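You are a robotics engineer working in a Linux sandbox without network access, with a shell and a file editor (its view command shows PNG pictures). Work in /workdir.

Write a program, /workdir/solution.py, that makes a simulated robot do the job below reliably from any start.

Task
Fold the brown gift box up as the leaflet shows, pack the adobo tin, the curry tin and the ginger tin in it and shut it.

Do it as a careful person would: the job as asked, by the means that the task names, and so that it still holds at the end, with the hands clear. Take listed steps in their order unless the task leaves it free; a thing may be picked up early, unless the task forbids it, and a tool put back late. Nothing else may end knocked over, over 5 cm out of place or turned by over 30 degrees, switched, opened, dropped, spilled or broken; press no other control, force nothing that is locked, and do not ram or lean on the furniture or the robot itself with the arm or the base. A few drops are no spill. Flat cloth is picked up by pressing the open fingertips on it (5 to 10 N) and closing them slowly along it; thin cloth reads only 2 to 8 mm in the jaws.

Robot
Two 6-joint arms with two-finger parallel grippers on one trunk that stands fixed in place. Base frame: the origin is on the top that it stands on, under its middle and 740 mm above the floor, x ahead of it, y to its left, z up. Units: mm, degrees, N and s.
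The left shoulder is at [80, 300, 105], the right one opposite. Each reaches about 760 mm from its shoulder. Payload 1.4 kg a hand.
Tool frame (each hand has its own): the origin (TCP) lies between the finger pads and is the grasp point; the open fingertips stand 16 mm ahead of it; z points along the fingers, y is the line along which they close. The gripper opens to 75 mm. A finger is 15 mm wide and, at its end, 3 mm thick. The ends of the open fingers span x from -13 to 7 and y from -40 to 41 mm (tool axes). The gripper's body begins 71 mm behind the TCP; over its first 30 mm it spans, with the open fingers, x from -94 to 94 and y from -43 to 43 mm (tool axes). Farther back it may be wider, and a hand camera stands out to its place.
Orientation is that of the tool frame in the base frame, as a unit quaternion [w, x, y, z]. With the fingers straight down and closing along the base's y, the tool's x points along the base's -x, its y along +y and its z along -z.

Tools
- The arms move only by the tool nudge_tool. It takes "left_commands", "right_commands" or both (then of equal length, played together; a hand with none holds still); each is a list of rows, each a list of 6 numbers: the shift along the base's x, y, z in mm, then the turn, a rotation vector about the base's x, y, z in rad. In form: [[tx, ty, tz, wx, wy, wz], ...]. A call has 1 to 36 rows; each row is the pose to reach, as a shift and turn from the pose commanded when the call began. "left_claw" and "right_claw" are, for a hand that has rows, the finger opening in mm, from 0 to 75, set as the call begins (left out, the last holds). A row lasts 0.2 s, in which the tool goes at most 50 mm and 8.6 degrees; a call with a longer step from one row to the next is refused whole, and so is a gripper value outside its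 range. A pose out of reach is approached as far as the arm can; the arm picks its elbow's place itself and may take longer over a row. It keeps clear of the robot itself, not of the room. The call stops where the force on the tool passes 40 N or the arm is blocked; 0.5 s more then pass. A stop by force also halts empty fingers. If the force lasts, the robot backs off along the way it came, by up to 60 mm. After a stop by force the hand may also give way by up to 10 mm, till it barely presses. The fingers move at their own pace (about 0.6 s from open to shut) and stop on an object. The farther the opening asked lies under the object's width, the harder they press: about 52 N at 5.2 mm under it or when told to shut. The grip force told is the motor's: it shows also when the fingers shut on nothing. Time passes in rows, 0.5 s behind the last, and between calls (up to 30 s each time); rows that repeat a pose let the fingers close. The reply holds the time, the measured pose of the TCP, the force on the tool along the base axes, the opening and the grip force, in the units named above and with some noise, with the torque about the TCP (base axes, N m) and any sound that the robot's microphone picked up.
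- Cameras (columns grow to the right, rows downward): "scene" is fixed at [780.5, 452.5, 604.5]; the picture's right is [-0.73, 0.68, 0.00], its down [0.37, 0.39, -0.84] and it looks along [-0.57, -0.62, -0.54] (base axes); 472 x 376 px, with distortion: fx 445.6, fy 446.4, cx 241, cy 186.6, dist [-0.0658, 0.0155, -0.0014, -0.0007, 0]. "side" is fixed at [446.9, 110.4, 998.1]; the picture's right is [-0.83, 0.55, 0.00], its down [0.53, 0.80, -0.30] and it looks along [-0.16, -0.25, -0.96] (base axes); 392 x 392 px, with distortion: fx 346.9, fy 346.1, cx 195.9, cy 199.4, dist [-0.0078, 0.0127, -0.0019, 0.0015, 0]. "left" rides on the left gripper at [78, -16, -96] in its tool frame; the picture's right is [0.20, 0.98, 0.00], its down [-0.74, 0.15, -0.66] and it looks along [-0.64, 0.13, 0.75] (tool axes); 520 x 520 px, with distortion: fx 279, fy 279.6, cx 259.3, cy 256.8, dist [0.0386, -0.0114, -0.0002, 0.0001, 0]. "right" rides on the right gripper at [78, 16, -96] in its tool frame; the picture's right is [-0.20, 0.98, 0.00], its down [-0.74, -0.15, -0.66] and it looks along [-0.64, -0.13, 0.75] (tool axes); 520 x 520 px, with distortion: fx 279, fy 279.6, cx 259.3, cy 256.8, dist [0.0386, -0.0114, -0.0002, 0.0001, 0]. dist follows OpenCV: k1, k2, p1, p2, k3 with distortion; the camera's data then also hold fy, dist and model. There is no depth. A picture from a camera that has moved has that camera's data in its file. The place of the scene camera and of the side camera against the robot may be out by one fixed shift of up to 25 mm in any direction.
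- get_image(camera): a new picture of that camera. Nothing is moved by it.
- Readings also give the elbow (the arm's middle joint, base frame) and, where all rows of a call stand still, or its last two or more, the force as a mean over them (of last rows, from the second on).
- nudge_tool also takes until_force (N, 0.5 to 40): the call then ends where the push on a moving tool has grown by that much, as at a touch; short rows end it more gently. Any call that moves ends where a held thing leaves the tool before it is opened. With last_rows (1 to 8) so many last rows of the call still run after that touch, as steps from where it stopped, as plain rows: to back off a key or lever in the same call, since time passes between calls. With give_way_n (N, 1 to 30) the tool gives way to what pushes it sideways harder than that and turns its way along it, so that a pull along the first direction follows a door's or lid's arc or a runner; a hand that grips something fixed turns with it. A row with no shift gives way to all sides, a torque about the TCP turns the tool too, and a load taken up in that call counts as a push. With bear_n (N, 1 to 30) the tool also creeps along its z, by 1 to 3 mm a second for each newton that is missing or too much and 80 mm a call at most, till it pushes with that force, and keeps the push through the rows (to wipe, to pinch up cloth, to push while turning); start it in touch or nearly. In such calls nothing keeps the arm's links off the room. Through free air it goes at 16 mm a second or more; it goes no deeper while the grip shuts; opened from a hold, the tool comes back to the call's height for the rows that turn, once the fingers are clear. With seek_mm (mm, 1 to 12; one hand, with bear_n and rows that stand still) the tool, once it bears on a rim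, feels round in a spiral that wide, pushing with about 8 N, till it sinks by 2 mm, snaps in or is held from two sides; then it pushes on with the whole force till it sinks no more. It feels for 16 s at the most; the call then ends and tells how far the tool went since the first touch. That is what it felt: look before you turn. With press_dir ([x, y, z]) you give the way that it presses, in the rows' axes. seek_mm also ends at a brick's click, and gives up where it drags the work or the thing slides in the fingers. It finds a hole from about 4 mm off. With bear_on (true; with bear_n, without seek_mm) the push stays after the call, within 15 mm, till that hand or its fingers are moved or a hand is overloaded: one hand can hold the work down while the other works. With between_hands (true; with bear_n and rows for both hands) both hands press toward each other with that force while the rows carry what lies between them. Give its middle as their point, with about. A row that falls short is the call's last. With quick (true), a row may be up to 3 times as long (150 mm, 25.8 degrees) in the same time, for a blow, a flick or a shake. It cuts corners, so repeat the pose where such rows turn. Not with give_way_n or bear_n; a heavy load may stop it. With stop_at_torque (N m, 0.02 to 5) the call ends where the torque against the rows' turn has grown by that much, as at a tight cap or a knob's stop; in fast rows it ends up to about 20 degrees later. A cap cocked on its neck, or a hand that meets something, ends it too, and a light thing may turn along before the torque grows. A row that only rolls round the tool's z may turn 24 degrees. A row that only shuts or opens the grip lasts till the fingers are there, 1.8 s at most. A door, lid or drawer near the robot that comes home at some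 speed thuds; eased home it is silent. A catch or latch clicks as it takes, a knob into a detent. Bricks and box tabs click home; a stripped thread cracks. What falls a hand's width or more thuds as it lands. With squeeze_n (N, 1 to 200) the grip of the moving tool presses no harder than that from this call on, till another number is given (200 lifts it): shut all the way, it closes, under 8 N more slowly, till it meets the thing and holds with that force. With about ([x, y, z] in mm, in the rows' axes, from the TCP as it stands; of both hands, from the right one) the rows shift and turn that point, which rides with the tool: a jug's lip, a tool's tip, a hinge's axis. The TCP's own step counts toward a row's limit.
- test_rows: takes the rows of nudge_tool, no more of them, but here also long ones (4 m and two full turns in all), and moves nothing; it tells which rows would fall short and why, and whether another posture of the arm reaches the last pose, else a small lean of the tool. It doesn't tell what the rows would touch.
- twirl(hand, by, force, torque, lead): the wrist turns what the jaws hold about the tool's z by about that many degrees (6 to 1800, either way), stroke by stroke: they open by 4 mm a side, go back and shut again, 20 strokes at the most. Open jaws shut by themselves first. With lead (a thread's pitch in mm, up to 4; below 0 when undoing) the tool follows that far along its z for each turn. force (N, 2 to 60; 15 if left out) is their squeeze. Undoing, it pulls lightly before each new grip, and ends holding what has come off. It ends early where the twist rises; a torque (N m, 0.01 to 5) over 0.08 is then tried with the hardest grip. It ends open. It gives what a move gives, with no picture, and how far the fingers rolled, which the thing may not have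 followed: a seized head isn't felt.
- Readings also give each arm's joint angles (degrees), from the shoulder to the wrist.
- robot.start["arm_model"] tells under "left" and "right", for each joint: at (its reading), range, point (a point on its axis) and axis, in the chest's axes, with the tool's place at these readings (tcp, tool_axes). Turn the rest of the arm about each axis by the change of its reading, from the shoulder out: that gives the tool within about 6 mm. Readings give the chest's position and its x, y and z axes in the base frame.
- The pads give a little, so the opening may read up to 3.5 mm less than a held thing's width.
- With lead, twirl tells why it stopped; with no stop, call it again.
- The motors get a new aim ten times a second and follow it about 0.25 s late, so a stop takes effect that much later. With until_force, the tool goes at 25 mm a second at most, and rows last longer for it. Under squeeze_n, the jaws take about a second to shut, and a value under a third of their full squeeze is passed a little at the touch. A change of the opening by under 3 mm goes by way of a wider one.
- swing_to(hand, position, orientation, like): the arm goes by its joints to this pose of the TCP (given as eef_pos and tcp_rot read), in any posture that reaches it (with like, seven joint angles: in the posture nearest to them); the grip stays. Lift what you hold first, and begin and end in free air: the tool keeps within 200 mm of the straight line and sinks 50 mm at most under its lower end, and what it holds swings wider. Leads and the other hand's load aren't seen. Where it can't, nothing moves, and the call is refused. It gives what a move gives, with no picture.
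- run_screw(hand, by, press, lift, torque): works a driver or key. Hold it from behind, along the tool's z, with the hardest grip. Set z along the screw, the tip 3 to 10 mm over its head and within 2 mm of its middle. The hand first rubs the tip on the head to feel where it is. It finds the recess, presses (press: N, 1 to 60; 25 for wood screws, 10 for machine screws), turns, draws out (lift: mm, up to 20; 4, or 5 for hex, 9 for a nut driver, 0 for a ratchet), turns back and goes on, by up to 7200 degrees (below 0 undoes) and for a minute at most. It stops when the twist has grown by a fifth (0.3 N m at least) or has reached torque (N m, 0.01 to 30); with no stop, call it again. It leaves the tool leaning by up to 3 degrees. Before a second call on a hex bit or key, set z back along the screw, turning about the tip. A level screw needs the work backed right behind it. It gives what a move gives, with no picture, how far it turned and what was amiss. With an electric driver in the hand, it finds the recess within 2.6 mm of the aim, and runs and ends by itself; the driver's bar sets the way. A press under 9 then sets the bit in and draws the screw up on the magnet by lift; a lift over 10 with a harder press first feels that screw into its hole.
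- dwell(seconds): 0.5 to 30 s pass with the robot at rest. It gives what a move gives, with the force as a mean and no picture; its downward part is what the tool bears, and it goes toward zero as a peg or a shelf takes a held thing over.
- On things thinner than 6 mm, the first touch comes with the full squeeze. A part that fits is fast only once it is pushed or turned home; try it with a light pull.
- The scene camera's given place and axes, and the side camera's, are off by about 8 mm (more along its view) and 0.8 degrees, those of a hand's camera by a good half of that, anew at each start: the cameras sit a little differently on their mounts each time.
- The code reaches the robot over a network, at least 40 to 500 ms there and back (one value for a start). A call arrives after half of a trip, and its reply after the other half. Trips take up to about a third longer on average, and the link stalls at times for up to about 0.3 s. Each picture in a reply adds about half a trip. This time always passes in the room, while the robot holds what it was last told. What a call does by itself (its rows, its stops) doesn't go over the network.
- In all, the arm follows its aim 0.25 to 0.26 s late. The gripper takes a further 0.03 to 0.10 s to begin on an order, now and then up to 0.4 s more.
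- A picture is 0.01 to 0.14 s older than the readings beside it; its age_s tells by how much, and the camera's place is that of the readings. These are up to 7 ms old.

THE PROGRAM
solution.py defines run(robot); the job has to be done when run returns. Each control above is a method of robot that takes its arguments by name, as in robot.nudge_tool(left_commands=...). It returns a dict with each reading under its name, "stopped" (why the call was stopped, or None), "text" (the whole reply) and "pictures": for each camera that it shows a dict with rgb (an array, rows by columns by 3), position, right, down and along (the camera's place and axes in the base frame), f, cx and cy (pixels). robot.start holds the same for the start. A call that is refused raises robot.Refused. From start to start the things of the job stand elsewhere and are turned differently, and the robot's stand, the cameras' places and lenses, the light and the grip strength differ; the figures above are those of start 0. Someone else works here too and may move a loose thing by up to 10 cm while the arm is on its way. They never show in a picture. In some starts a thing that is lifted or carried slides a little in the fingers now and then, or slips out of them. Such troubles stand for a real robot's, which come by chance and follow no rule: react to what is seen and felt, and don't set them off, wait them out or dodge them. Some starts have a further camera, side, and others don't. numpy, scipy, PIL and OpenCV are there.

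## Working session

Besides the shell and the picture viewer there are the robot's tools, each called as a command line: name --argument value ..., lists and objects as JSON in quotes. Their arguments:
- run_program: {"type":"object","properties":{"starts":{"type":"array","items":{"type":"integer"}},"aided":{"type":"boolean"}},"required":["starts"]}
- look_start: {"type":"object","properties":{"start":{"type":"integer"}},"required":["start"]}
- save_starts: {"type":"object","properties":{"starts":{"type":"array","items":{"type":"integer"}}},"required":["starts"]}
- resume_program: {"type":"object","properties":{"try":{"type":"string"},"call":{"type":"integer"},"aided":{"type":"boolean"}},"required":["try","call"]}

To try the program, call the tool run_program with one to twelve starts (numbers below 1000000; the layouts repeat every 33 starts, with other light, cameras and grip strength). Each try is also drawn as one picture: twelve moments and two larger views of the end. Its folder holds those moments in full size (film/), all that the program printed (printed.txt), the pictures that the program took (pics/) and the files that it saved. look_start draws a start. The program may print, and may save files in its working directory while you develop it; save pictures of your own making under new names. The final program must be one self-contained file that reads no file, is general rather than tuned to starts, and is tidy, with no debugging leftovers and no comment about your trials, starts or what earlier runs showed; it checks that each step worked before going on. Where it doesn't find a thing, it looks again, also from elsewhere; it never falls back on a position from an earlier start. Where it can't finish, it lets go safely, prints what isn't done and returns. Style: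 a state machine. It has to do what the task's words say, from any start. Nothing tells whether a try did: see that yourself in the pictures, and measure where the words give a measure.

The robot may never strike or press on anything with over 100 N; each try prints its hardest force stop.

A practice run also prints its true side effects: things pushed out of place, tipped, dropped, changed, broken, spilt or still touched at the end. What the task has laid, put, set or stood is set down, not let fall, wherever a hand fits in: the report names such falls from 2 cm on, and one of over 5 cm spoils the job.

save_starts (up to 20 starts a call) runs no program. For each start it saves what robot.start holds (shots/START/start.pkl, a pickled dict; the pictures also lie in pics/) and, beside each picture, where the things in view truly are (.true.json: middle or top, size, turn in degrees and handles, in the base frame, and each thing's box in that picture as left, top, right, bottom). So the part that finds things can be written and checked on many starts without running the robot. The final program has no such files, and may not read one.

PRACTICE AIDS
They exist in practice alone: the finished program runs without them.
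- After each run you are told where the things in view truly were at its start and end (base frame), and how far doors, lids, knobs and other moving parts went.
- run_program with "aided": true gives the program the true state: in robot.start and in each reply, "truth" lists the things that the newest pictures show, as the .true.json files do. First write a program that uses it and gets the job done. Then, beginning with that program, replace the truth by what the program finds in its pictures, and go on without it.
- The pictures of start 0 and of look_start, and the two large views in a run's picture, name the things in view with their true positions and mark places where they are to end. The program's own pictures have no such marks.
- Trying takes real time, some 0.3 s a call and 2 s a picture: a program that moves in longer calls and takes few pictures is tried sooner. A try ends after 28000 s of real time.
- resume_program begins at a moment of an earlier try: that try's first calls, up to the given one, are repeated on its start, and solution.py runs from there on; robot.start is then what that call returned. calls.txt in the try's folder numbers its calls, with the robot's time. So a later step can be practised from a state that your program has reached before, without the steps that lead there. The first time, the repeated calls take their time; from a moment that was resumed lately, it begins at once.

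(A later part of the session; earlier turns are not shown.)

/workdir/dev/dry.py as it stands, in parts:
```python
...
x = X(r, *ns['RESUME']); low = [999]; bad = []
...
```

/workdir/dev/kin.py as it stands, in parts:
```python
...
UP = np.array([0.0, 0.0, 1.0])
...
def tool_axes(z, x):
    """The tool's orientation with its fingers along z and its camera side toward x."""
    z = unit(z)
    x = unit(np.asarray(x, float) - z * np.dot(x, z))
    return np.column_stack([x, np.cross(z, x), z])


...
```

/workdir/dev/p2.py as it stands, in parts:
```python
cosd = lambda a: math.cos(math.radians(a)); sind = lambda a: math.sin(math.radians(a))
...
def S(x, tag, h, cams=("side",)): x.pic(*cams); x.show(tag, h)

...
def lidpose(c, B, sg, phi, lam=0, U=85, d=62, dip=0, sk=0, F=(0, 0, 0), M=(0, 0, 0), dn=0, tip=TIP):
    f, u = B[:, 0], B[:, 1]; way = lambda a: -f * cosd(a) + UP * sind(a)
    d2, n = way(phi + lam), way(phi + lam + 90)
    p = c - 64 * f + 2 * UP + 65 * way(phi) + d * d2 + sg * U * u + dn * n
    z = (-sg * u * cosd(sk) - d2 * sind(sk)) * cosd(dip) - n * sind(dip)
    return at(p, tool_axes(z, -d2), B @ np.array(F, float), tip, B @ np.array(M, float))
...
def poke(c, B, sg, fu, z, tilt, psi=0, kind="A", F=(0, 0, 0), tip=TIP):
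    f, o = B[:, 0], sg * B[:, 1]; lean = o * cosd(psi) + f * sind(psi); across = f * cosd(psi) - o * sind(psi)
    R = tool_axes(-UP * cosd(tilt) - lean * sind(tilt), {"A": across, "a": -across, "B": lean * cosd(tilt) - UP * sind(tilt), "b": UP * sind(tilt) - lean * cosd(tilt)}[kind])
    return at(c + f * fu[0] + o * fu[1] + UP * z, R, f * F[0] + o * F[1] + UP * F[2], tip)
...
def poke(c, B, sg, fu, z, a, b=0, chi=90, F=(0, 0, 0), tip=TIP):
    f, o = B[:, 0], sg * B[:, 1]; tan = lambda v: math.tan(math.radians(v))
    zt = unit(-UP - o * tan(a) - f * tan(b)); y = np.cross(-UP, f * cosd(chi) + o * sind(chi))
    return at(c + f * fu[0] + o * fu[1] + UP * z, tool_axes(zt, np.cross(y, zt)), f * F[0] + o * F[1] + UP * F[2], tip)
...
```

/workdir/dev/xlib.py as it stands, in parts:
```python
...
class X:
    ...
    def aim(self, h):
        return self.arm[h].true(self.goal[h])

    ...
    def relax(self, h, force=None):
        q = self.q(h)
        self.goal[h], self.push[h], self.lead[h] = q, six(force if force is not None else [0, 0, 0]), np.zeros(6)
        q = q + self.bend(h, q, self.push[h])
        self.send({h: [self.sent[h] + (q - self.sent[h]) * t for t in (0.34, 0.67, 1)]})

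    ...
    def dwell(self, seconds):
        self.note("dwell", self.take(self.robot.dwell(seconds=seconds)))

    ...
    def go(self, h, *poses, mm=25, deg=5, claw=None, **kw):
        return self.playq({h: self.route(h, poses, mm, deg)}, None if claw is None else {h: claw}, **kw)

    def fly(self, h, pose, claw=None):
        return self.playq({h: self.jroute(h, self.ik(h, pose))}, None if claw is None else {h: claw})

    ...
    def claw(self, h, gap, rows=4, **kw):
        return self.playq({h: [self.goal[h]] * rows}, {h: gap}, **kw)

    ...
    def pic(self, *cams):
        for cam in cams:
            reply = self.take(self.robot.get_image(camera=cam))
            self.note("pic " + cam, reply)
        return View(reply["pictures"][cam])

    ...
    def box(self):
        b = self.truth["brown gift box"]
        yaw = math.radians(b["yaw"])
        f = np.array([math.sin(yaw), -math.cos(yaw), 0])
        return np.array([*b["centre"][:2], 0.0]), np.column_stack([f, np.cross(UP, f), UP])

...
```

```bash
cd /workdir; cat dev/rs.sh dev/dry.py dev/e17.py dev/e18.py dev/e22.py dev/e23.py dev/e24.py; cat dev/arm.py dev/cam.py dev/base.py dev/mont.py; ls runs/053_start24/ runs/053_start24/pics | head -60; tail -30 runs/053_start24/printed.txt
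```

```text
#!/bin/bash
# rs.sh RUN CALL files... : solution.py that resumes after that call
cd /workdir; r=$1; n=$2; shift 2; dev/mk.sh "$@"
python3 - $r $n <<'EOP'
import sys,glob,pickle
d=glob.glob(f'runs/{int(sys.argv[1]):03d}_*')[0]; L=pickle.load(open(d+'/log.pkl','rb')); n=int(sys.argv[2])
e=[e for e in L['log'] if e['n']==n][0]; assert 'pic' not in e['kind'],e['kind']
open('solution.py','a').write(f"\nRESUME = ({e['state']!r}, {L['model']!r})\n"); print(d,n,e['kind'])
EOP
"""IK dry run of solution.py (resume build): prints the least room of each move."""
import sys, pickle, glob
ns = {}; exec(open('/workdir/solution.py').read(), ns); np = ns['np']; X = ns['X']
class R: pass
r = R(); r.start = {"left_eef_pos": 0, "arm_model": ns['RESUME'][1]}
for h in ('left', 'right'):
    q = np.zeros(7); q[[0, 1, 3, 4, 5, 6]] = ns['RESUME'][0][1][h]; r.start[h + '_joint angles'] = q; r.start[h + '_finger_gap'] = 0; r.start[h + '_wrist_force'] = [0, 0, 0]
x = X(r, *ns['RESUME']); low = [999]; bad = []
def send(cmds, claws=None, **kw):
    for h in cmds: x.now[h + '_joint angles'][[0, 1, 3, 4, 5, 6]] = x.goal[h]
    return {"stopped": None}
def ik(h, pose):
    q, room = x.arm[h].solve(np.array(pose[0], float), pose[1]); low[0] = min(low[0], room)
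    if room < 3 and not bad: bad.append(f"{h} q={q.round()}")
    return q
def show(tag, h, *a): print(tag, round(float(low[0])), *bad, end=' | '); low[0] = 999; bad.clear()
def expect(cx, cy, yaw): x.truth["brown gift box"].update(centre=[cx, cy, 2], yaw=yaw)
x.send, x.ik, x.show, x.expect = send, ik, show, expect; x.pic = x.dwell = lambda *a: None
ns['main'](x); show('end', 0); print()
def earpose(c, B, sg, e, sk, w=0, r=38, a=30, lift=0, F=(0, 0, 0), M=(0, 0, 0), shift=0):
    f, u = B[:, 0], B[:, 1]; W = rot(u, -w); o = sg * u
    d = W @ (o * cosd(e) + UP * sind(e)); al = W @ f
    p = c + 64 * f + 2 * UP + al * a + o * (100 + shift) + d * r + UP * lift
    R = tool_axes(-d * cosd(sk) + al * sind(sk), -al)
    return at(p, R, B @ np.array(F, float), (0, 0, 0), B @ np.array(M, float))
def main(x):
    x.pic("side"); h = "right"; sg = -1; sk = 30
    x.by(h, [0, 0, 30])
    drag(x, h, (-20, 0), (400, -217), 93, N=14)
    c, B = x.box()
    x.fly(h, earpose(c, B, sg, 45, sk, shift=45, lift=40)[:2], claw=60)
    x.go(h, earpose(c, B, sg, 45, sk, shift=45, lift=-6), earpose(c, B, sg, 45, sk, lift=-4), mm=12); S(x, "under", h, ("side", "scene", h))
    x.go(h, earpose(c, B, sg, 45, sk), claw=0, squeeze_n=200, hold=4); S(x, "grip", h, ("side", "scene", h))
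    c2, B2 = frame(345, -230, 90)
    x.go(h, earpose(c, B, sg, 70, sk, lift=6), earpose(c2, B2, sg, 90, sk, lift=6), earpose(c2, B2, sg, 90, sk, F=(0, 0, -2)), mm=15); S(x, "back", h, ("side", "scene"))
    for w in (30, 55):
        x.go(h, *[earpose(c2, B2, sg, 90, sk, v, F=(0, 0, -3), M=(0, -0.3, 0)) for v in (w - 18, w)], mm=15); S(x, f"w{w}", h, ("side", "scene"))
    x.relax(h); x.claw(h, 30)
    p, R = x.aim(h); x.go(h, (p - R[:, 2] * 50 + UP * 20, R)); S(x, "off", h, ("side", "scene"))
def main(x):
    x.pic("side"); h = "right"; sg = -1
    c, B = x.box(); c2, B2 = frame(325, -220, 90)
    p, R = x.pose(h); x.relax(h); x.go(h, (p + c2 - c, R), mm=15); x.relax(h); x.claw(h, 20); S(x, "open", h)
    c, B = x.box(); sk = -5
    x.go(h, earpose(c, B, sg, 80, sk, r=34, a=26), claw=30)
    x.go(h, earpose(c, B, sg, 80, sk, r=34, a=26), claw=0, hold=4); S(x, "regrip", h)
    for w in (30, 62):
        x.go(h, *[earpose(c, B, sg, 85, sk, v, r=34, a=26, F=(0, 0, -3), M=(0, -0.5, 0)) for v in (w - 16, w)], mm=15); S(x, f"w{w}", h, ("side", "scene"))
    x.relax(h); x.claw(h, 30)
    p, R = x.aim(h); x.go(h, (p - R[:, 2] * 45 + UP * 20, R), (p + np.array([-30, -100, 130]), tool_axes(-UP + B[:, 0] * .3, -B[:, 0]))); S(x, "off", h, ("side", "scene"))
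    g = "left"; x.by(g, [0, 0, 40])
    regrip(x, g, 55, -38, 1, fly=True); S(x, "F grip", g, ("side", "scene", g))
def main(x):
    x.pic("side"); h = "right"; g = "left"; low = (0, 37.5, 16)
    c, B = x.box(); L = lambda *a, **k: lidpose(c, B, -1, *a, d=78, **k)
    x.fly(g, L(0, U=185, dip=35, dn=50, tip=low)[:2], claw=75)
    x.go(g, L(0, U=180, dip=35, dn=-16, tip=low), L(0, U=122, dip=35, dn=-16, tip=low), mm=15); S(x, "under", g, ("side", "scene", g))
    x.go(g, L(25, 10, U=118, dip=15, dn=-5, sk=10, tip=low), L(25, 10, U=115, dn=-5, sk=20, dip=5, tip=low), L(25, 10, U=80, dn=-8, sk=20, tip=low), mm=15); S(x, "in", g, ("side", "scene", g))
    x.go(g, L(25, 5, U=80, sk=20), claw=0, squeeze_n=200, mm=8, hold=4); S(x, "grip", g, ("side", "scene"))
    x.go(g, *[L(a, U=80, sk=20) for a in (45, 70)], L(95, U=80, sk=20, F=(0, 0, -3)), mm=20); S(x, "95", g, ("side", "scene"))
    x.relax(h); x.claw(h, 60); p, R = x.aim(h); x.go(h, (p + UP * 85, R), (p + [0, -220, 110], R)); S(x, "N off", g)
    x.go(g, *[L(a, U=80, sk=20, F=(0, 0, -4), M=(0, .3, 0)) for a in (110, 130, 152)], mm=20); S(x, "152", g, ("side", "scene"))
    x.dwell(30)
    x.go(g, L(120, U=80, sk=20, F=(0, 0, -2)), L(88, U=80, sk=20), mm=20); x.claw(g, 60)
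    p, R = x.aim(g); x.go(g, (p - R[:, 2] * 100, R)); S(x, "off", g, ("side", "scene"))
def main(x):
    x.pic("side"); h = "right"; g = "left"
    c, B = x.box(); L = lambda *a, **k: lidpose(c, B, -1, *a, d=78, **k)
    p, R = x.aim(h); x.go(h, (p + UP * 85, R)); x.fly(h, (np.array([250, -560, 120]), tool_axes(-UP, [-.5, .5, 0]))); S(x, "N off", g)
    x.go(g, *[L(a, U=80, sk=20, F=(0, 0, -4), M=(0, .3, 0)) for a in (110, 130)], mm=20); S(x, "130", g, ("side", "scene"))
    x.go(g, *[L(a, U=80, sk=20, F=(0, 0, -4), M=(0, .3, 0)) for a in (152,)], mm=20); S(x, "152", g, ("side", "scene"))
    x.dwell(30)
    x.go(g, L(120, U=80, sk=20, F=(0, 0, -2)), L(88, U=80, sk=20), mm=20); x.claw(g, 60)
    p, R = x.aim(g); x.go(g, (p - R[:, 2] * 100, R)); S(x, "off", g, ("side", "scene"))
def main(x):
    x.pic("side"); h = "left"; sg = -1
    ears(x, h, sg); chain_in(x, h, "right", sg)


def turn_about(index, radians):
    """Rotations about a coordinate axis, one for each angle."""
    radians = np.asarray(radians, float)
    out = np.zeros(radians.shape + (3, 3))
    a, b = (index + 1) % 3, (index + 2) % 3
    out[..., index, index] = 1
    out[..., a, a] = out[..., b, b] = np.cos(radians)
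    out[..., b, a] = np.sin(radians)
    out[..., a, b] = -out[..., b, a]
    return out


class Arm:
    """Closed-form kinematics of one arm, as it is read and, with the calibration, as it truly stands."""
    JOINTS = [0, 1, 3, 4, 5, 6]
    STRAIGHT = np.array([0, 0, 90, 0, 90, 0.0])
    TOOL = np.array([[0, 0, 1], [0, 1, 0], [-1, 0, 0.0]])

    def __init__(self, model, chest):
        at = np.array(model["at"], float)[self.JOINTS]
        self.limits = np.array(model["range"], float)[self.JOINTS]
        points = np.vstack([np.array(model["point"], float)[self.JOINTS], model["tcp"]]) + chest
        axes = np.array(model["axis"], float)[self.JOINTS]
        for i in range(6):
            step = rot(axes[i], self.STRAIGHT[i] - at[i])
            points[i:] = (points[i:] - points[i]) @ step.T + points[i]
            axes[i:] = axes[i:] @ step.T
        self.sign = np.sign(axes[range(6), [2, 1, 1, 1, 2, 0]])
        self.foot = points[0] * [1, 1, 0]
        flat = (points - self.foot) * [1, 0, 1]
        wrist = np.array([flat[4, 0], 0, flat[5, 2]])
        self.shoulder = flat[1]
        self.links = np.array([flat[2] - flat[1], flat[3] - flat[2], wrist - flat[3], flat[6] - wrist])
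        self.error = np.zeros(15)

    def chain(self, q, error=None):
        """The tool's place and axes, and the shoulder, elbow, forearm end and wrist, for joint readings q."""
        error = self.error if error is None else error
        a = np.radians((np.asarray(q, float) + error[:6] - self.STRAIGHT) * self.sign)
        frame = turn_about(0, math.radians(error[9])) @ turn_about(1, math.radians(error[10])) @ turn_about(2, a[..., 0])
        points = [self.foot + error[6:9] + frame @ self.shoulder]
        for i in range(3):
            frame = frame @ turn_about(1, a[..., i + 1])
            points.append(points[-1] + frame @ self.links[i])
        frame = frame @ turn_about(2, a[..., 4]) @ turn_about(0, a[..., 5])
        axes = frame @ self.TOOL
        return points[-1] + frame @ self.links[3] + axes @ error[11:14], axes, np.stack(points, -2)

    def true(self, q):
        return self.chain(q)[:2]

    def read(self, q):
        return self.chain(q, np.zeros(15))[:2]

    def solve(self, place, axes, error=None):
        """Joint readings for a tool pose, and the room in degrees that they leave to the limits."""
        error = self.error if error is None else error
        lean = turn_about(0, math.radians(error[9])) @ turn_about(1, math.radians(error[10]))
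        wrist = (place - axes @ (error[11:14] + self.TOOL.T @ self.links[3]) - self.foot - error[6:9]) @ lean
        yaw = np.arctan2(wrist[..., 1], wrist[..., 0])
        frame = turn_about(2, -yaw) @ lean.T @ axes @ self.TOOL.T
        side = np.arcsin(np.clip(frame[..., 1, 0], -1, 1))
        pitch = np.arctan2(-frame[..., 2, 0], frame[..., 0, 0])
        roll = np.arctan2(-frame[..., 1, 2], frame[..., 1, 1])
        pitch = np.where(pitch < -2, pitch + 2 * np.pi, pitch)
        upper, fore, last = self.links[:3, 0] + 1j * self.links[:3, 2]
        span = (np.hypot(wrist[..., 0], wrist[..., 1]) - self.shoulder[0] + 1j * (wrist[..., 2] - self.shoulder[2])
                - last * np.exp(-1j * pitch))
        cosine = (abs(span) ** 2 - abs(upper) ** 2 - abs(fore) ** 2) / (2 * abs(upper) * abs(fore))
        elbow = np.arccos(np.clip(cosine, -1, 1)) + np.angle(fore / upper)
        lift = -np.angle(span / (upper + fore * np.exp(-1j * elbow)))
        a = np.stack([yaw, lift, elbow, pitch - lift - elbow, side, roll], -1)
        q = np.degrees(a) * self.sign + self.STRAIGHT - error[:6]
        room = np.minimum(q - self.limits[:, 0], self.limits[:, 1] - q).min(-1)
        return q, np.minimum(room, 200 * (0.97 - cosine))
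import cv2


class View:
    """A picture with its camera model."""

    def __init__(self, picture):
        self.rgb = np.ascontiguousarray(picture["rgb"])
        self.place = np.array(picture["position"], float)
        axes = np.column_stack([picture["right"], picture["down"], picture["along"]])
        self.axes = Rotation.from_matrix(axes).as_matrix()
        self.matrix = np.array([[picture["f"], 0, picture["cx"]],
                                [0, picture.get("fy", picture["f"]), picture["cy"]], [0, 0, 1.0]])
        self.dist = np.array(picture.get("dist", np.zeros(5)), float)

    def project(self, points):
        local = (np.asarray(points, float) - self.place) @ self.axes
        depth = np.maximum(local[..., 2], 1.0)
        x, y = local[..., 0] / depth, local[..., 1] / depth
        r2 = np.minimum(x * x + y * y, 2.5)
        k1, k2, p1, p2, k3 = self.dist
        gain = 1 + r2 * (k1 + r2 * (k2 + r2 * k3))
        xd = x * gain + 2 * p1 * x * y + p2 * (r2 + 2 * x * x)
        yd = y * gain + 2 * p2 * x * y + p1 * (r2 + 2 * y * y)
        return np.stack([self.matrix[0, 0] * xd + self.matrix[0, 2], self.matrix[1, 1] * yd + self.matrix[1, 2]], -1)

    def rays(self, pixels):
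        flat = cv2.undistortPoints(np.asarray(pixels, float).reshape(-1, 1, 2), self.matrix, self.dist)[:, 0]
        return np.column_stack([flat, np.ones(len(flat))]) @ self.axes.T

    def on_plane(self, pixels, z):
        rays = self.rays(pixels)
        return self.place + rays * ((z - self.place[2]) / rays[:, 2])[:, None]
import sys,os,pickle,json,glob
exec(open('/workdir/dev/kin.py').read()); exec(open('/workdir/dev/cam.py').read())
np.set_printoptions(suppress=True,precision=1,linewidth=160)
def shot(s): return pickle.load(open(f'/workdir/shots/{s}/start.pkl','rb'))
def truth(s):
    th={}
    for f in glob.glob(f'/workdir/shots/{s}/pics/*.true.json'):
        for t in json.load(open(f))['things']: th[t['name']]=t
    return th
from PIL import Image
def runpic(run,name):
    d=glob.glob(f'/workdir/runs/{run:03d}_*')[0]
    p=json.load(open(f'{d}/pics/{name}.json')); p['rgb']=np.array(Image.open(f'{d}/pics/{name}.png').convert('RGB')); return p
def runpics(run,cam):
    d=glob.glob(f'/workdir/runs/{run:03d}_*')[0]
    return sorted(os.path.basename(f)[:-4] for f in glob.glob(f'{d}/pics/*_{cam}.png'))
def runlog(run): return pickle.load(open(glob.glob(f'/workdir/runs/{run:03d}_*')[0]+'/log.pkl','rb'))
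def boxframe(x,y,yaw):
    a=np.radians(yaw); f=np.array([np.sin(a),-np.cos(a),0]); return np.array([x,y,0.]),np.column_stack([f,np.cross(UP,f),UP])
import sys,glob,cv2,numpy as np,os
d=sys.argv[1]
if d=='last': d=sorted(glob.glob('/workdir/runs/*'))[-1]
elif not os.path.isdir(d): d=glob.glob(f'/workdir/runs/{int(d):03d}_*')[0]
cams=sys.argv[2].split(','); cols=int(sys.argv[3]); w=int(sys.argv[4])
lo,hi=(int(sys.argv[5]),int(sys.argv[6])) if len(sys.argv)>6 else (1,9999)
crop=list(map(int,sys.argv[7:11])) if len(sys.argv)>10 else None
fs=[f for f in sorted(glob.glob(d+'/pics/*.png')) if os.path.basename(f)[:-4].split('_')[1] in cams and lo<=int(os.path.basename(f).split('_')[0])<=hi]
ims=[]
for f in fs:
    im=cv2.imread(f)
    if crop: im=im[crop[1]:crop[3],crop[0]:crop[2]]
    im=cv2.resize(im,(w,int(w*im.shape[0]/im.shape[1])),interpolation=cv2.INTER_CUBIC if w>im.shape[1] else cv2.INTER_AREA)
    cv2.putText(im,os.path.basename(f)[:-4],(4,16),0,.55,(0,0,255),2); ims.append(im)
h=max(i.shape[0] for i in ims)
ims=[np.pad(i,((0,h-i.shape[0]),(0,0),(0,0))) for i in ims]
while len(ims)%cols: ims.append(ims[0]*0)
cv2.imwrite('/workdir/tmp/a.png',np.vstack([np.hstack(ims[i:i+cols]) for i in range(0,len(ims),cols)]))
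print(d,len(fs))
runs/053_start24/:
calls.txt
film
film.png
log.pkl
pics
printed.txt
solution.py

runs/053_start24/pics:
153_side.json
153_side.png
158_side.json
158_side.png
159_left.json
159_left.png
164_side.json
164_side.png
165_left.json
165_left.png
168_side.json
168_side.png
169_left.json
169_left.png
171_side.json
171_side.png
172_left.json
172_left.png
174_side.json
174_side.png
175_scene.json
175_scene.png
176_left.json
176_left.png
180_side.json
180_side.png
181_scene.json
181_scene.png
184_side.json
184_side.png
185_scene.json
185_scene.png
187_side.json
187_side.png
188_scene.json
188_scene.png
189_left.json
189_left.png
191_side.json
191_side.png
192_scene.json
192_scene.png
193_left.json
193_left.png
195_side.json
195_side.png
196_scene.json
196_scene.png
197_left.json
197_left.png
121 back ear l tip=[-28.6 -83.4  35.1] err=[1.7 2.5 0.1] rot=[ 0. -0. -0.] gap=0 box 302,-258,2 y-91 t0 bw=68 fw=89 lbe=113 lfe=47 llw=1 rbe=-1 rfe=-1 tf=-1
126 front ear l tip=[ 25.1 -95.4  29.9] err=[3.2 1.2 1.9] rot=[ 1. -1. -1.] gap=0 box 302,-258,2 y-91 t0 bw=68 fw=89 lbe=62 lfe=107 llw=1 rbe=-1 rfe=-1 tf=-1
130 pre ram l tip=[  -2.4 -171.5   21.1] err=[ 1.6 -1.5 -3.9] rot=[0. 0. 0.] gap=66 box 302,-258,2 y-91 t0 bw=68 fw=89 lbe=62 lfe=58 llw=1 rbe=-1 rfe=-1 tf=-1
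133 ram l tip=[ -2.1 -65.1  32.8] err=[-0.4  9.9  7.8] rot=[ 3.  1. -1.] gap=66 box 303,-258,2 y-92 t0 bw=68 fw=89 lbe=137 lfe=145 llw=1 rbe=-1 rfe=-1 tf=-1
137 spread l tip=[ -6.8 -44.3  33. ] err=[-2.8 10.8  8. ] rot=[ 3.  1. -1.] gap=75 box 303,-258,2 y-92 t0 bw=68 fw=89 lbe=154 lfe=153 llw=1 rbe=-1 rfe=-1 tf=-1
141 out l tip=[   2.1 -180.4   32.2] err=[ 1.1 -0.5 -2.8] rot=[-0. -0.  0.] gap=30 box 303,-258,2 y-91 t0 bw=68 fw=89 lbe=92 lfe=92 llw=1 rbe=-1 rfe=-1 tf=-1
145 tilt r tip=[61.5 58.9 31.9] err=[-0.6  1.1  2.6] rot=[0. 1. 0.] gap=2 box 302,-260,19 y-91 t7 bw=68 fw=89 lbe=92 lfe=92 llw=1 rbe=-1 rfe=-1 row=2 rwt=4 tf=-1
149 under l tip=[   7.4 -218.8    8. ] err=[ 3.5 -1.8 -4. ] rot=[-0. -1. -0.] gap=0 box 303,-260,19 y-92 t7 bw=68 fw=89 lbe=92 lfe=92 llw=1 rbe=-1 rfe=-1 row=2 rwt=4 tf=-1
153 up l tip=[   6.5 -206.1   37. ] err=[ 0.5 -4.2 -8. ] rot=[-1. -1.  1.] gap=0 box 302,-255,2 y-93 t0 bw=68 fw=89 lbe=92 lfe=92 liw=9 llw=1 low=19 lwt=9 rbe=-1 rfe=-1 row=1 rwt=1 tf=-1
157 u175 l tip=[   3.8 -171.4   74.8] err=[-1.1  0.5 -0.2] rot=[ 0. -0.  0.] gap=0 box 302,-255,2 y-93 t0 bw=68 fw=89 lbe=92 lfe=92 liw=7 llw=1 low=44 lwt=8 rbe=-1 rfe=-1 row=1 rwt=1 tf=-1
161 u145 l tip=[   2.2 -137.9   87.5] err=[-1.7  4.   2.5] rot=[ 1.  0. -0.] gap=0 box 302,-255,2 y-93 t0 bw=68 fw=89 lbe=92 lfe=92 liw=4 llw=1 low=67 lwt=5 rbe=-1 rfe=-1 row=1 rwt=1 tf=-1
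165 u115 l tip=[   2.1 -106.1   91.6] err=[-0.8  5.9  3.6] rot=[ 1.  0. -0.] gap=0 box 302,-255,2 y-93 t0 bw=68 fw=89 lbe=92 lfe=92 liw=3 llw=1 low=87 lwt=4 rbe=-1 rfe=-1 row=1 rwt=1 tf=-1
```

View /workdir/start0/pics/000_scene.png

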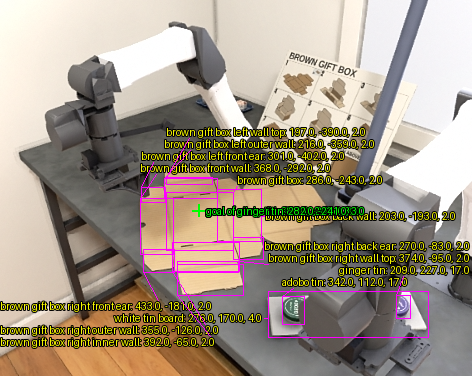

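```bash
cd /workdir; rm -f tmp/a.png; python3 dev/mont.py 53 side,scene,left 3 520 191 197; cat dev/kin.py dev/mk.sh; python3 -c "
import pickle,json
L=pickle.load(open('runs/053_start24/log.pkl','rb'))
e=L['log'][-3]
for t in e['reply']['truth']: print(json.dumps(t)[:420])
"
```

```text
/workdir/runs/053_start24 6
import math
import numpy as np
from scipy.spatial.transform import Rotation

UP = np.array([0.0, 0.0, 1.0])


def unit(v):
    v = np.asarray(v, float)
    return v / np.linalg.norm(v)


def rot(axis, degrees):
    return Rotation.from_rotvec(unit(axis) * math.radians(degrees)).as_matrix()


def rotvec(matrix):
    return Rotation.from_matrix(matrix).as_rotvec()


def quat_matrix(q):
    return Rotation.from_quat([q[1], q[2], q[3], q[0]]).as_matrix()


def matrix_quat(matrix):
    x, y, z, w = Rotation.from_matrix(matrix).as_quat()
    return [float(w), float(x), float(y), float(z)]


def tool_axes(z, x):
    """The tool's orientation with its fingers along z and its camera side toward x."""
    z = unit(z)
    x = unit(np.asarray(x, float) - z * np.dot(x, z))
    return np.column_stack([x, np.cross(z, x), z])


class Chain:
    """One arm's kinematics, from the robot's own model."""
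    JOINTS = (0, 1, 3, 4, 5, 6)

    def __init__(self, model, chest):
        self.at = np.array([model["at"][i] for i in self.JOINTS], float)
        self.range = np.array([model["range"][i] for i in self.JOINTS], float)
        self.point = np.array([model["point"][i] for i in self.JOINTS], float) + chest
        self.axis = np.array([unit(model["axis"][i]) for i in self.JOINTS])
        self.tcp = np.array(model["tcp"], float) + chest
        self.tool = Rotation.from_matrix(np.array(model["tool_axes"], float).T).as_matrix()

    def forward(self, q):
        turn, shift = np.eye(3), np.zeros(3)
        points, axes = [], []
        for i in range(6):
            points.append(turn @ self.point[i] + shift)
            axes.append(turn @ self.axis[i])
            step = rot(axes[-1], q[i] - self.at[i])
            turn, shift = step @ turn, step @ (shift - points[-1]) + points[-1]
        return turn @ self.tcp + shift, turn @ self.tool, np.array(points), np.array(axes)

    def inverse(self, p, r, q=None):
        q = (self.at if q is None else np.array(q, float)).copy()
        for _ in range(60):
            fp, fr, points, axes = self.forward(q)
            error = np.r_[p - fp, 200 * rotvec(r @ fr.T)]
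            if np.linalg.norm(error) < 0.05:
                break
            jac = np.vstack([np.cross(axes, fp - points).T, 200 * axes.T])
            step = np.degrees(np.linalg.solve(jac.T @ jac + 20 * np.eye(6), jac.T @ error))
            q = np.clip(q + step * min(1, 20 / max(1e-9, abs(step).max())), *self.range.T)
        return q, float(np.linalg.norm(error))
#!/bin/bash
cd /workdir; cat dev/kin.py dev/cam.py dev/arm.py dev/xlib.py "$@" > solution.py; python3 -c "import ast;ast.parse(open('solution.py').read())"
{"name": "brown gift box", "centre": [302.0, -255.0, 2.0], "size": [206.0, 128.0, 3.0], "yaw": -93.0, "tilt": 0, "foot_top_z": [0.0, 3.0]}
{"name": "adobo tin", "centre": [277.0, 308.0, 17.0], "size": [51.0, 51.0, 18.0], "yaw": 20.0, "tilt": 0, "foot_top_z": [8.0, 26.0]}
{"name": "brown gift box inside", "top": [306.0, -255.0, 3.0], "size": [162.0, 101.0], "yaw": -93.0}
{"name": "curry tin", "centre": [234.0, 385.0, 17.0], "size": [51.0, 51.0, 18.0], "yaw": 29.0, "tilt": 0, "foot_top_z": [8.0, 26.0]}
{"name": "ginger tin", "centre": [192.0, 462.0, 17.0], "size": [51.0, 51.0, 18.0], "yaw": 38.0, "tilt": 0, "foot_top_z": [8.0, 26.0]}
{"name": "brown gift box left inner wall", "centre": [307.0, -152.0, 105.0], "handles": [[307.0, -154.0, 129.0]], "moves": "turns", "axis": [1.0, -0.05, 0.0], "pivot": [307.0, -149.0, 73.0], "now": 3.3, "shut_open": [90.0, 0.0]}
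{"name": "brown gift box left wall top", "centre": [307.0, -149.0, 70.0], "moves": "turns", "axis": [1.0, -0.05, 0.0], "pivot": [307.0, -149.0, 66.0], "now": 4.0, "shut_open": [90.0, 0.0]}
{"name": "brown gift box right front ear", "centre": [231.0, -381.0, 33.0], "handles": [[230.0, -404.0, 29.0]], "moves": "turns", "axis": [-0.01, 0.0, 1.0], "pivot": [233.0, -352.0, 35.0], "now": -0.6, "shut_open": [90.0, 0.0]}
{"name": "brown gift box front wall", "centre": [238.0, -252.0, 34.0], "moves": "turns", "axis": [0.05, 1.0, 0.0], "pivot": [238.0, -252.0, 2.0], "now": 89.2, "shut_open": [90.0, 0.0]}
{"name": "brown gift box left outer wall", "centre": [307.0, -151.0, 34.0], "moves": "turns", "axis": [1.0, -0.05, 0.0], "pivot": [307.0, -152.0, 2.0], "now": 87.3, "shut_open": [90.0, 0.0]}
{"name": "brown gift box left front ear", "centre": [271.0, -155.0, 33.0], "handles": [[294.0, -157.0, 29.0]], "moves": "turns", "axis": [0.01, 0.0, -1.0], "pivot": [242.0, -152.0, 35.0], "now": 92.4, "shut_open": [90.0, 0.0]}
{"name": "brown gift box left back ear", "centre": [355.0, -159.0, 41.0], "handles": [[332.0, -158.0, 46.0]], "moves": "turns", "axis": [0.36, -0.02, 0.93], "pivot": [383.0, -159.0, 33.0], "now": 91.9, "shut_open": [90.0, 0.0]}
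{"name": "brown gift box right outer wall", "centre": [296.0, -391.0, 2.0], "moves": "turns", "axis": [-1.0, 0.05, 0.0], "pivot": [297.0, -358.0, 2.0], "now": 0.6, "shut_open": [90.0, 0.0]}
{"name": "brown gift box left lid wing", "centre": [417.0, -144.0, 122.0], "handles": [[423.0, -121.0, 134.0]], "moves": "turns", "axis": [0.36, -0.02, 0.93], "pivot": [416.0, -169.0, 119.0], "now": 0.8, "shut_open": [90.0, 0.0]}
{"name": "brown gift box right wall top", "centre": [294.0, -427.0, 2.0], "moves": "turns", "axis": [-1.0, 0.05, 0.0], "pivot": [294.0, -423.0, 2.0], "now": 1.2, "shut_open": [90.0, 0.0]}
{"name": "brown gift box right back ear", "centre": [372.0, -387.0, 30.0], "handles": [[369.0, -411.0, 27.0]], "moves": "turns", "axis": [-0.36, 0.02, -0.93], "pivot": [373.0, -359.0, 33.0], "now": -0.9, "shut_open": [90.0, 0.0]}
```

View /workdir/tmp/a.png

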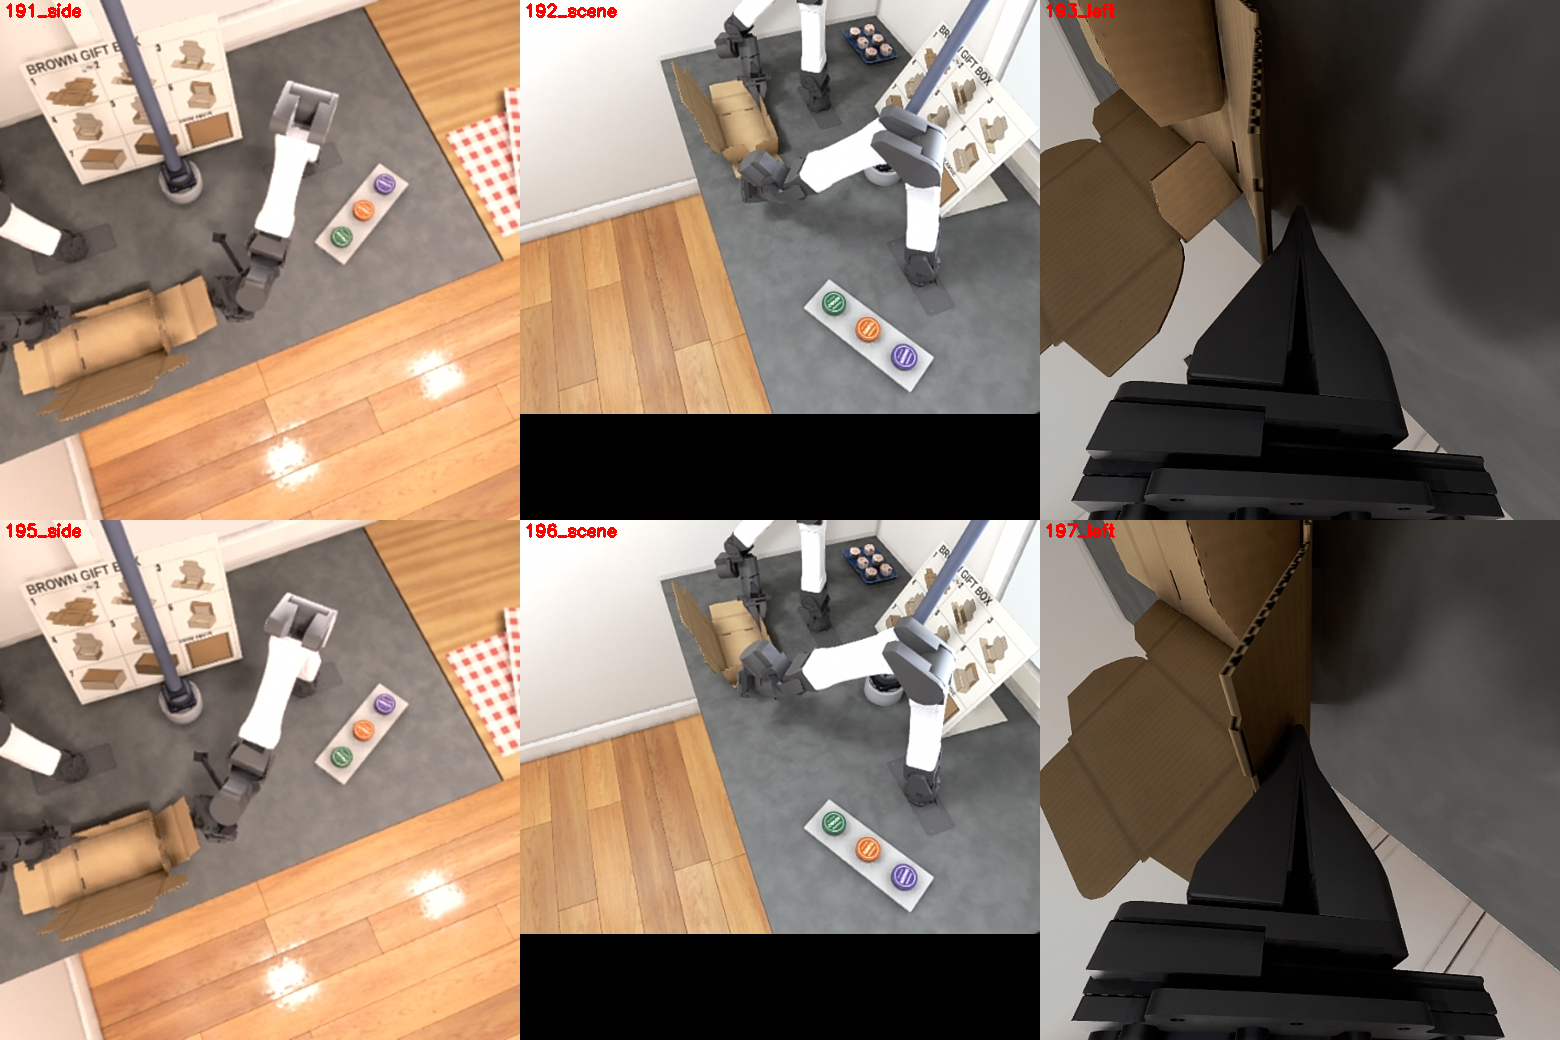

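```bash
cd /workdir; cat >> dev/p2.py <<'EOF'
def roll(x, h, sg, f0=0, b=28, r=45, a0=8):
    c, B = x.box(); K = lambda *a, **k: poke(c, B, sg, *a, chi=0, **k)
    s = -np.sign(K((0, 0), 0, 0)[1][:, 1] @ B[:, 1]) * sg
    def A(psi, a, g, F=2.5, r=r): return K((f0, 100 - r * sind(psi)), 67 + r * cosd(psi), a, b, F=(0, -F * cosd(psi), -F * sind(psi)), tip=(0, s * g / 2, 16))
    cams = ("side", "scene", h)
    x.go(h, A(-8, 35, 60, 1.5), claw=60, mm=10); S(x, "open", h, cams)
    x.go(h, A(30, 28, 60), A(60, 18, 60), mm=10); S(x, "60", h, cams)
    x.go(h, A(90, a0 + 4, 60, 3), mm=10); S(x, "90", h, cams)
    x.go(h, A(120, a0, 50, 3.5), mm=10, claw=50); S(x, "120", h, cams)
    x.go(h, K((f0, 90), 30, a0, b, F=(0, 0, -3)), mm=10, claw=34); S(x, "145", h, cams)
    x.go(h, K((f0, 99), 26, a0, b, F=(0, 0, -3)), mm=10, claw=0, squeeze_n=25, hold=6); S(x, "shut", h, cams)
    x.relax(h); x.claw(h, 30); S(x, "free", h, cams)
EOF
cat > dev/e25.py <<'EOF'
def main(x):
    x.pic("side"); roll(x, "left", -1)
EOF
dev/rs.sh 53 162 dev/p2.py dev/e25.py; python3 dev/dry.py
```

```text
runs/053_start24 162 nudge
open 63 | 60 41 | 90 35 | 120 33 | 145 35 | shut 39 | free 999 | end 999 | 
```

resume_program --try "053_start24" --call 162 --aided true

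```text
start 24: the program ran to its end; ended at 323 s after 30 calls; force stops 0; side effects: gift box front is still touched; gift box left side is still touched; gift box left inner is still touched; picture: runs/054_start24/film.png
truly, at the start (base frame, mm): brown gift box middle [325.0, 6.0, 2.0], turned 112.0 degrees; adobo tin middle [277.0, 308.0, 17.0], turned 20.0 degrees; brown gift box inside top [321.0, 4.0, 3.0], turned 112.0 degrees; curry tin middle [234.0, 385.0, 17.0], turned 29.0 degrees; ginger tin middle [192.0, 462.0, 17.0], turned 38.0 degrees; brown gift box left inner wall middle [401.0, -187.0, 2.0], turned to 0.0 degrees (shut 90.0, open 0.0); brown gift box left wall top middle [388.0, -154.0, 2.0], turned to 0.0 degrees (shut 90.0, open 0.0); brown gift box left outer wall middle [375.0, -121.0, 2.0], turned to 0.0 degrees (shut 90.0, open 0.0); brown gift box left back ear middle [284.0, -149.0, 2.0], turned to 0.0 degrees (shut 90.0, open 0.0); brown gift box left front ear middle [461.0, -79.0, 2.0], turned to -0.0 degrees (shut 90.0, open 0.0); white tin board middle [234.0, 385.0, 4.0], turned 29.0 degrees; brown gift box left lid wing middle [189.0, -173.0, 2.0], turned to 0.0 degrees (shut 90.0, open 0.0); brown gift box back wall middle [235.0, -30.0, 2.0], turned to -0.0 degrees (shut 90.0, open 0.0); brown gift box front wall middle [414.0, 41.0, 2.0], turned to 0.0 degrees (shut 90.0, open 0.0); brown gift box lid middle [147.0, -65.0, 2.0], turned to -0.0 degrees (shut 90.0, open 0.0); brown gift box tuck flap middle [62.0, -99.0, 2.0], turned to -0.0 degrees (shut 90.0, open 0.0)
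truly, at the end (base frame, mm): brown gift box middle [302.0, -255.0, 2.0], turned -93.0 degrees; adobo tin middle [277.0, 308.0, 17.0], turned 20.0 degrees; brown gift box inside top [306.0, -256.0, 3.0], turned -93.0 degrees; curry tin middle [234.0, 385.0, 17.0], turned 29.0 degrees; ginger tin middle [192.0, 462.0, 17.0], turned 38.0 degrees; brown gift box left wall top middle [307.0, -154.0, 70.0], turned to 27.1 degrees (shut 90.0, open 0.0); brown gift box left inner wall middle [306.0, -183.0, 56.0], turned to 92.9 degrees (shut 90.0, open 0.0); brown gift box left outer wall middle [307.0, -152.0, 34.0], turned to 90.2 degrees (shut 90.0, open 0.0); brown gift box left front ear middle [272.0, -155.0, 33.0], turned to 92.6 degrees (shut 90.0, open 0.0); brown gift box right front ear middle [232.0, -381.0, 33.0], turned to -0.6 degrees (shut 90.0, open 0.0); brown gift box left back ear middle [352.0, -159.0, 39.0], turned to 92.2 degrees (shut 90.0, open 0.0); brown gift box front wall middle [238.0, -252.0, 34.0], turned to 89.4 degrees (shut 90.0, open 0.0); brown gift box right outer wall middle [296.0, -391.0, 2.0], turned to 0.6 degrees (shut 90.0, open 0.0); brown gift box left lid wing middle [406.0, -144.0, 125.0], turned to 0.8 degrees (shut 90.0, open 0.0); brown gift box right wall top middle [294.0, -427.0, 2.0], turned to 1.2 degrees (shut 90.0, open 0.0); brown gift box back wall middle [375.0, -259.0, 33.0], turned to 74.4 degrees (shut 90.0, open 0.0)
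truly, parts that move: brown gift box left inner wall turns from 90 (shut) to 0 (open) degrees: 0 at the start, 0 to 106.3 on the way, 92.9 at the end; brown gift box left wall top turns from 90 (shut) to 0 (open) degrees: 0 at the start, 0 to 49.3 on the way, 27.1 at the end; brown gift box left outer wall turns from 90 (shut) to 0 (open) degrees: 0 at the start, -0.1 to 90.5 on the way, 90.2 at the end; brown gift box left back ear turns from 90 (shut) to 0 (open) degrees: 0 at the start, -1 to 153.9 on the way, 92.2 at the end; brown gift box left front ear turns from 90 (shut) to 0 (open) degrees: -0 at the start, -0 to 154.6 on the way, 92.6 at the end; brown gift box left lid wing turns from 90 (shut) to 0 (open) degrees: 0 at the start, 0 to 0.9 on the way, 0.8 at the end; brown gift box back wall turns from 90 (shut) to 0 (open) degrees: -0 at the start, -0 to 75.1 on the way, 74.4 at the end; brown gift box front wall turns from 90 (shut) to 0 (open) degrees: 0 at the start, 0 to 89.4 on the way, 89.4 at the end
167 open l tip=[  -8.8 -128.1   98.8] err=[-1.4  3.7  1.2] rot=[ 1.  0. -0.] gap=60 box 302,-255,2 y-93 t0 bw=71 fw=89 lbe=92 lfe=92 liw=4 llw=1 low=89 lwt=5 rbe=-1 rfe=-1 row=1 rwt=1 tf=-1
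171 60 l tip=[ -4.1 -91.1  81.5] err=[-0.2 -1.3 -0.7] rot=[0. 0. 0.] gap=60 box 302,-255,2 y-93 t0 bw=71 fw=89 lbe=98 lfe=93 liw=19 llw=1 low=90 lwt=49 rbe=-1 rfe=-1 row=1 rwt=1 tf=-1
175 90 l tip=[ -2.3 -90.2  66. ] err=[ 0.3 -5.7  3.9] rot=[-1. -0. -0.] gap=60 box 302,-255,2 y-93 t0 bw=71 fw=89 lbe=96 lfe=93 liw=58 llw=1 low=90 lwt=38 rbe=-1 rfe=-1 row=1 rwt=1 tf=-1
179 120 l tip=[ -1.7 -88.5  59.2] err=[-0.3 -2.7 17.4] rot=[ 1.  1. -0.] gap=50 box 302,-255,2 y-93 t0 bw=71 fw=89 lbe=93 lfe=93 liw=82 llw=1 low=90 lwt=28 rbe=-1 rfe=-1 row=1 rwt=1 tf=-1
183 145 l tip=[ -0.5 -85.2  58.5] err=[-0.5  4.8 28.5] rot=[3. 1. 0.] gap=36 box 302,-255,2 y-93 t0 bw=72 fw=89 lbe=92 lfe=93 liw=92 llw=1 low=90 lwt=22 rbe=-1 rfe=-1 row=1 rwt=1 tf=-1
187 shut l tip=[ -2.9 -90.1  58.1] err=[-2.9  8.9 32.1] rot=[4. 2. 0.] gap=29 box 302,-255,2 y-93 t0 bw=73 fw=89 lbe=91 lfe=93 liw=104 llw=1 low=90 lwt=16 rbe=-1 rfe=-1 row=1 rwt=1 tf=-1
192 free l tip=[ -4.6 -89.4  61.4] err=[-1.7  0.6  3.3] rot=[0. 1. 0.] gap=30 box 302,-255,2 y-93 t0 bw=74 fw=89 lbe=92 lfe=93 liw=93 llw=1 low=90 lwt=27 rbe=-1 rfe=-1 row=1 rwt=1 tf=-1
```

```bash
cd /workdir; rm -f tmp/a.png; python3 dev/mont.py last left 4 390
```

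```text
/workdir/runs/054_start24 7
```

View /workdir/tmp/a.png

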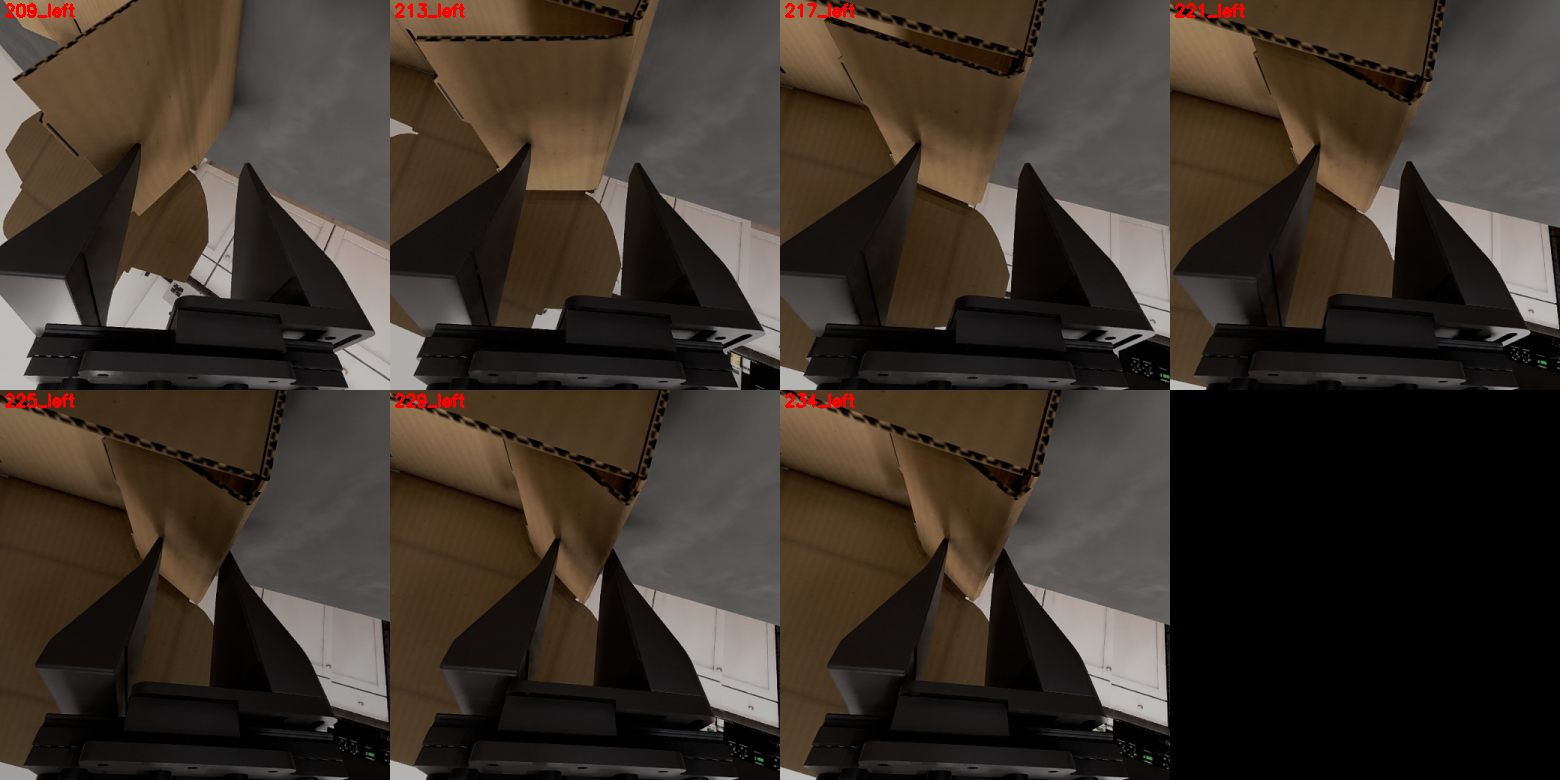

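```bash
cd /workdir; cat runs/046_start24/printed.txt
cat > dev/e26.py <<'EOF'
def main(x):
    x.pic("side"); h = "right"; g = "left"
    c, B = x.box(); L = lambda *a, **k: lidpose(c, B, -1, *a, d=78, **k)
    p, R = x.aim(h); x.go(h, (p + UP * 85, R)); x.fly(h, (np.array([250, -560, 120]), tool_axes(-UP, [-.5, .5, 0])))
    x.go(g, *[L(a, U=80, sk=20, F=(0, 0, -4), M=(0, .3, 0)) for a in (110, 130)], mm=20); S(x, "130", g, ("side", "scene"))
    for a, lam, N in ((145, 0, 4), (155, 0, 4), (160, 0, 8), (163, 0, 13)):
        x.go(g, L(a, lam, U=80, sk=20, F=(0, 0, -N), M=(0, .3, 0)), mm=20); S(x, f"{a}", g, ("side", "scene"))
    for i in range(3): x.dwell(30)
    S(x, "held", g)
    x.go(g, L(120, U=80, sk=20, F=(0, 0, -2)), L(95, U=80, sk=20), mm=20); x.claw(g, 60)
    p, R = x.aim(g); x.go(g, (p - R[:, 2] * 100, R)); S(x, "off", g, ("side", "scene"))
    x.dwell(30); S(x, "later", g)
EOF
dev/rs.sh 45 91 dev/p2.py dev/e26.py; python3 dev/dry.py
```

```text
96 N off l tip=[-58.1 -88.7 133.7] err=[ -6.3  -4.6 -10.7] rot=[-2.  0.  1.] gap=2 box 358,-211,2 y-72 t0 bw=90 fw=54 lbe=1 lfe=48 llw=1 l=5 rbe=1 rfe=1 tf=-1
99 130 l tip=[ 20.  -88.9 102. ] err=[-0.4 -3.6 -9.5] rot=[-2.  1. -0.] gap=2 box 351,-218,2 y-74 t0 bw=128 fw=52 lbe=1 lfe=48 llw=-1 l=4 rbe=1 rfe=1 tf=-1
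102 152 l tip=[ 48.9 -89.6  74.6] err=[-7.2 -2.4  5.5] rot=[0. 2. 1.] gap=2 box 353,-220,4 y-74 t2 bw=138 fw=52 lbe=-5 lfe=48 llw=1 l=14 rbe=1 rfe=1 tf=-1
108 off l tip=[ -78.4 -181.7  180.3] err=[-0.5  0.4  1.2] rot=[0. 1. 0.] gap=60 box 353,-220,2 y-73 t0 bw=81 fw=52 lbe=-1 lfe=47 llw=1 l=1 rbe=1 rfe=1 tf=-1
runs/045_start24 91 nudge
130 13 | 145 34 | 155 22 | 160 15 | 163 11 | held 999 | off 17 | later 999 | end 999 | 
```

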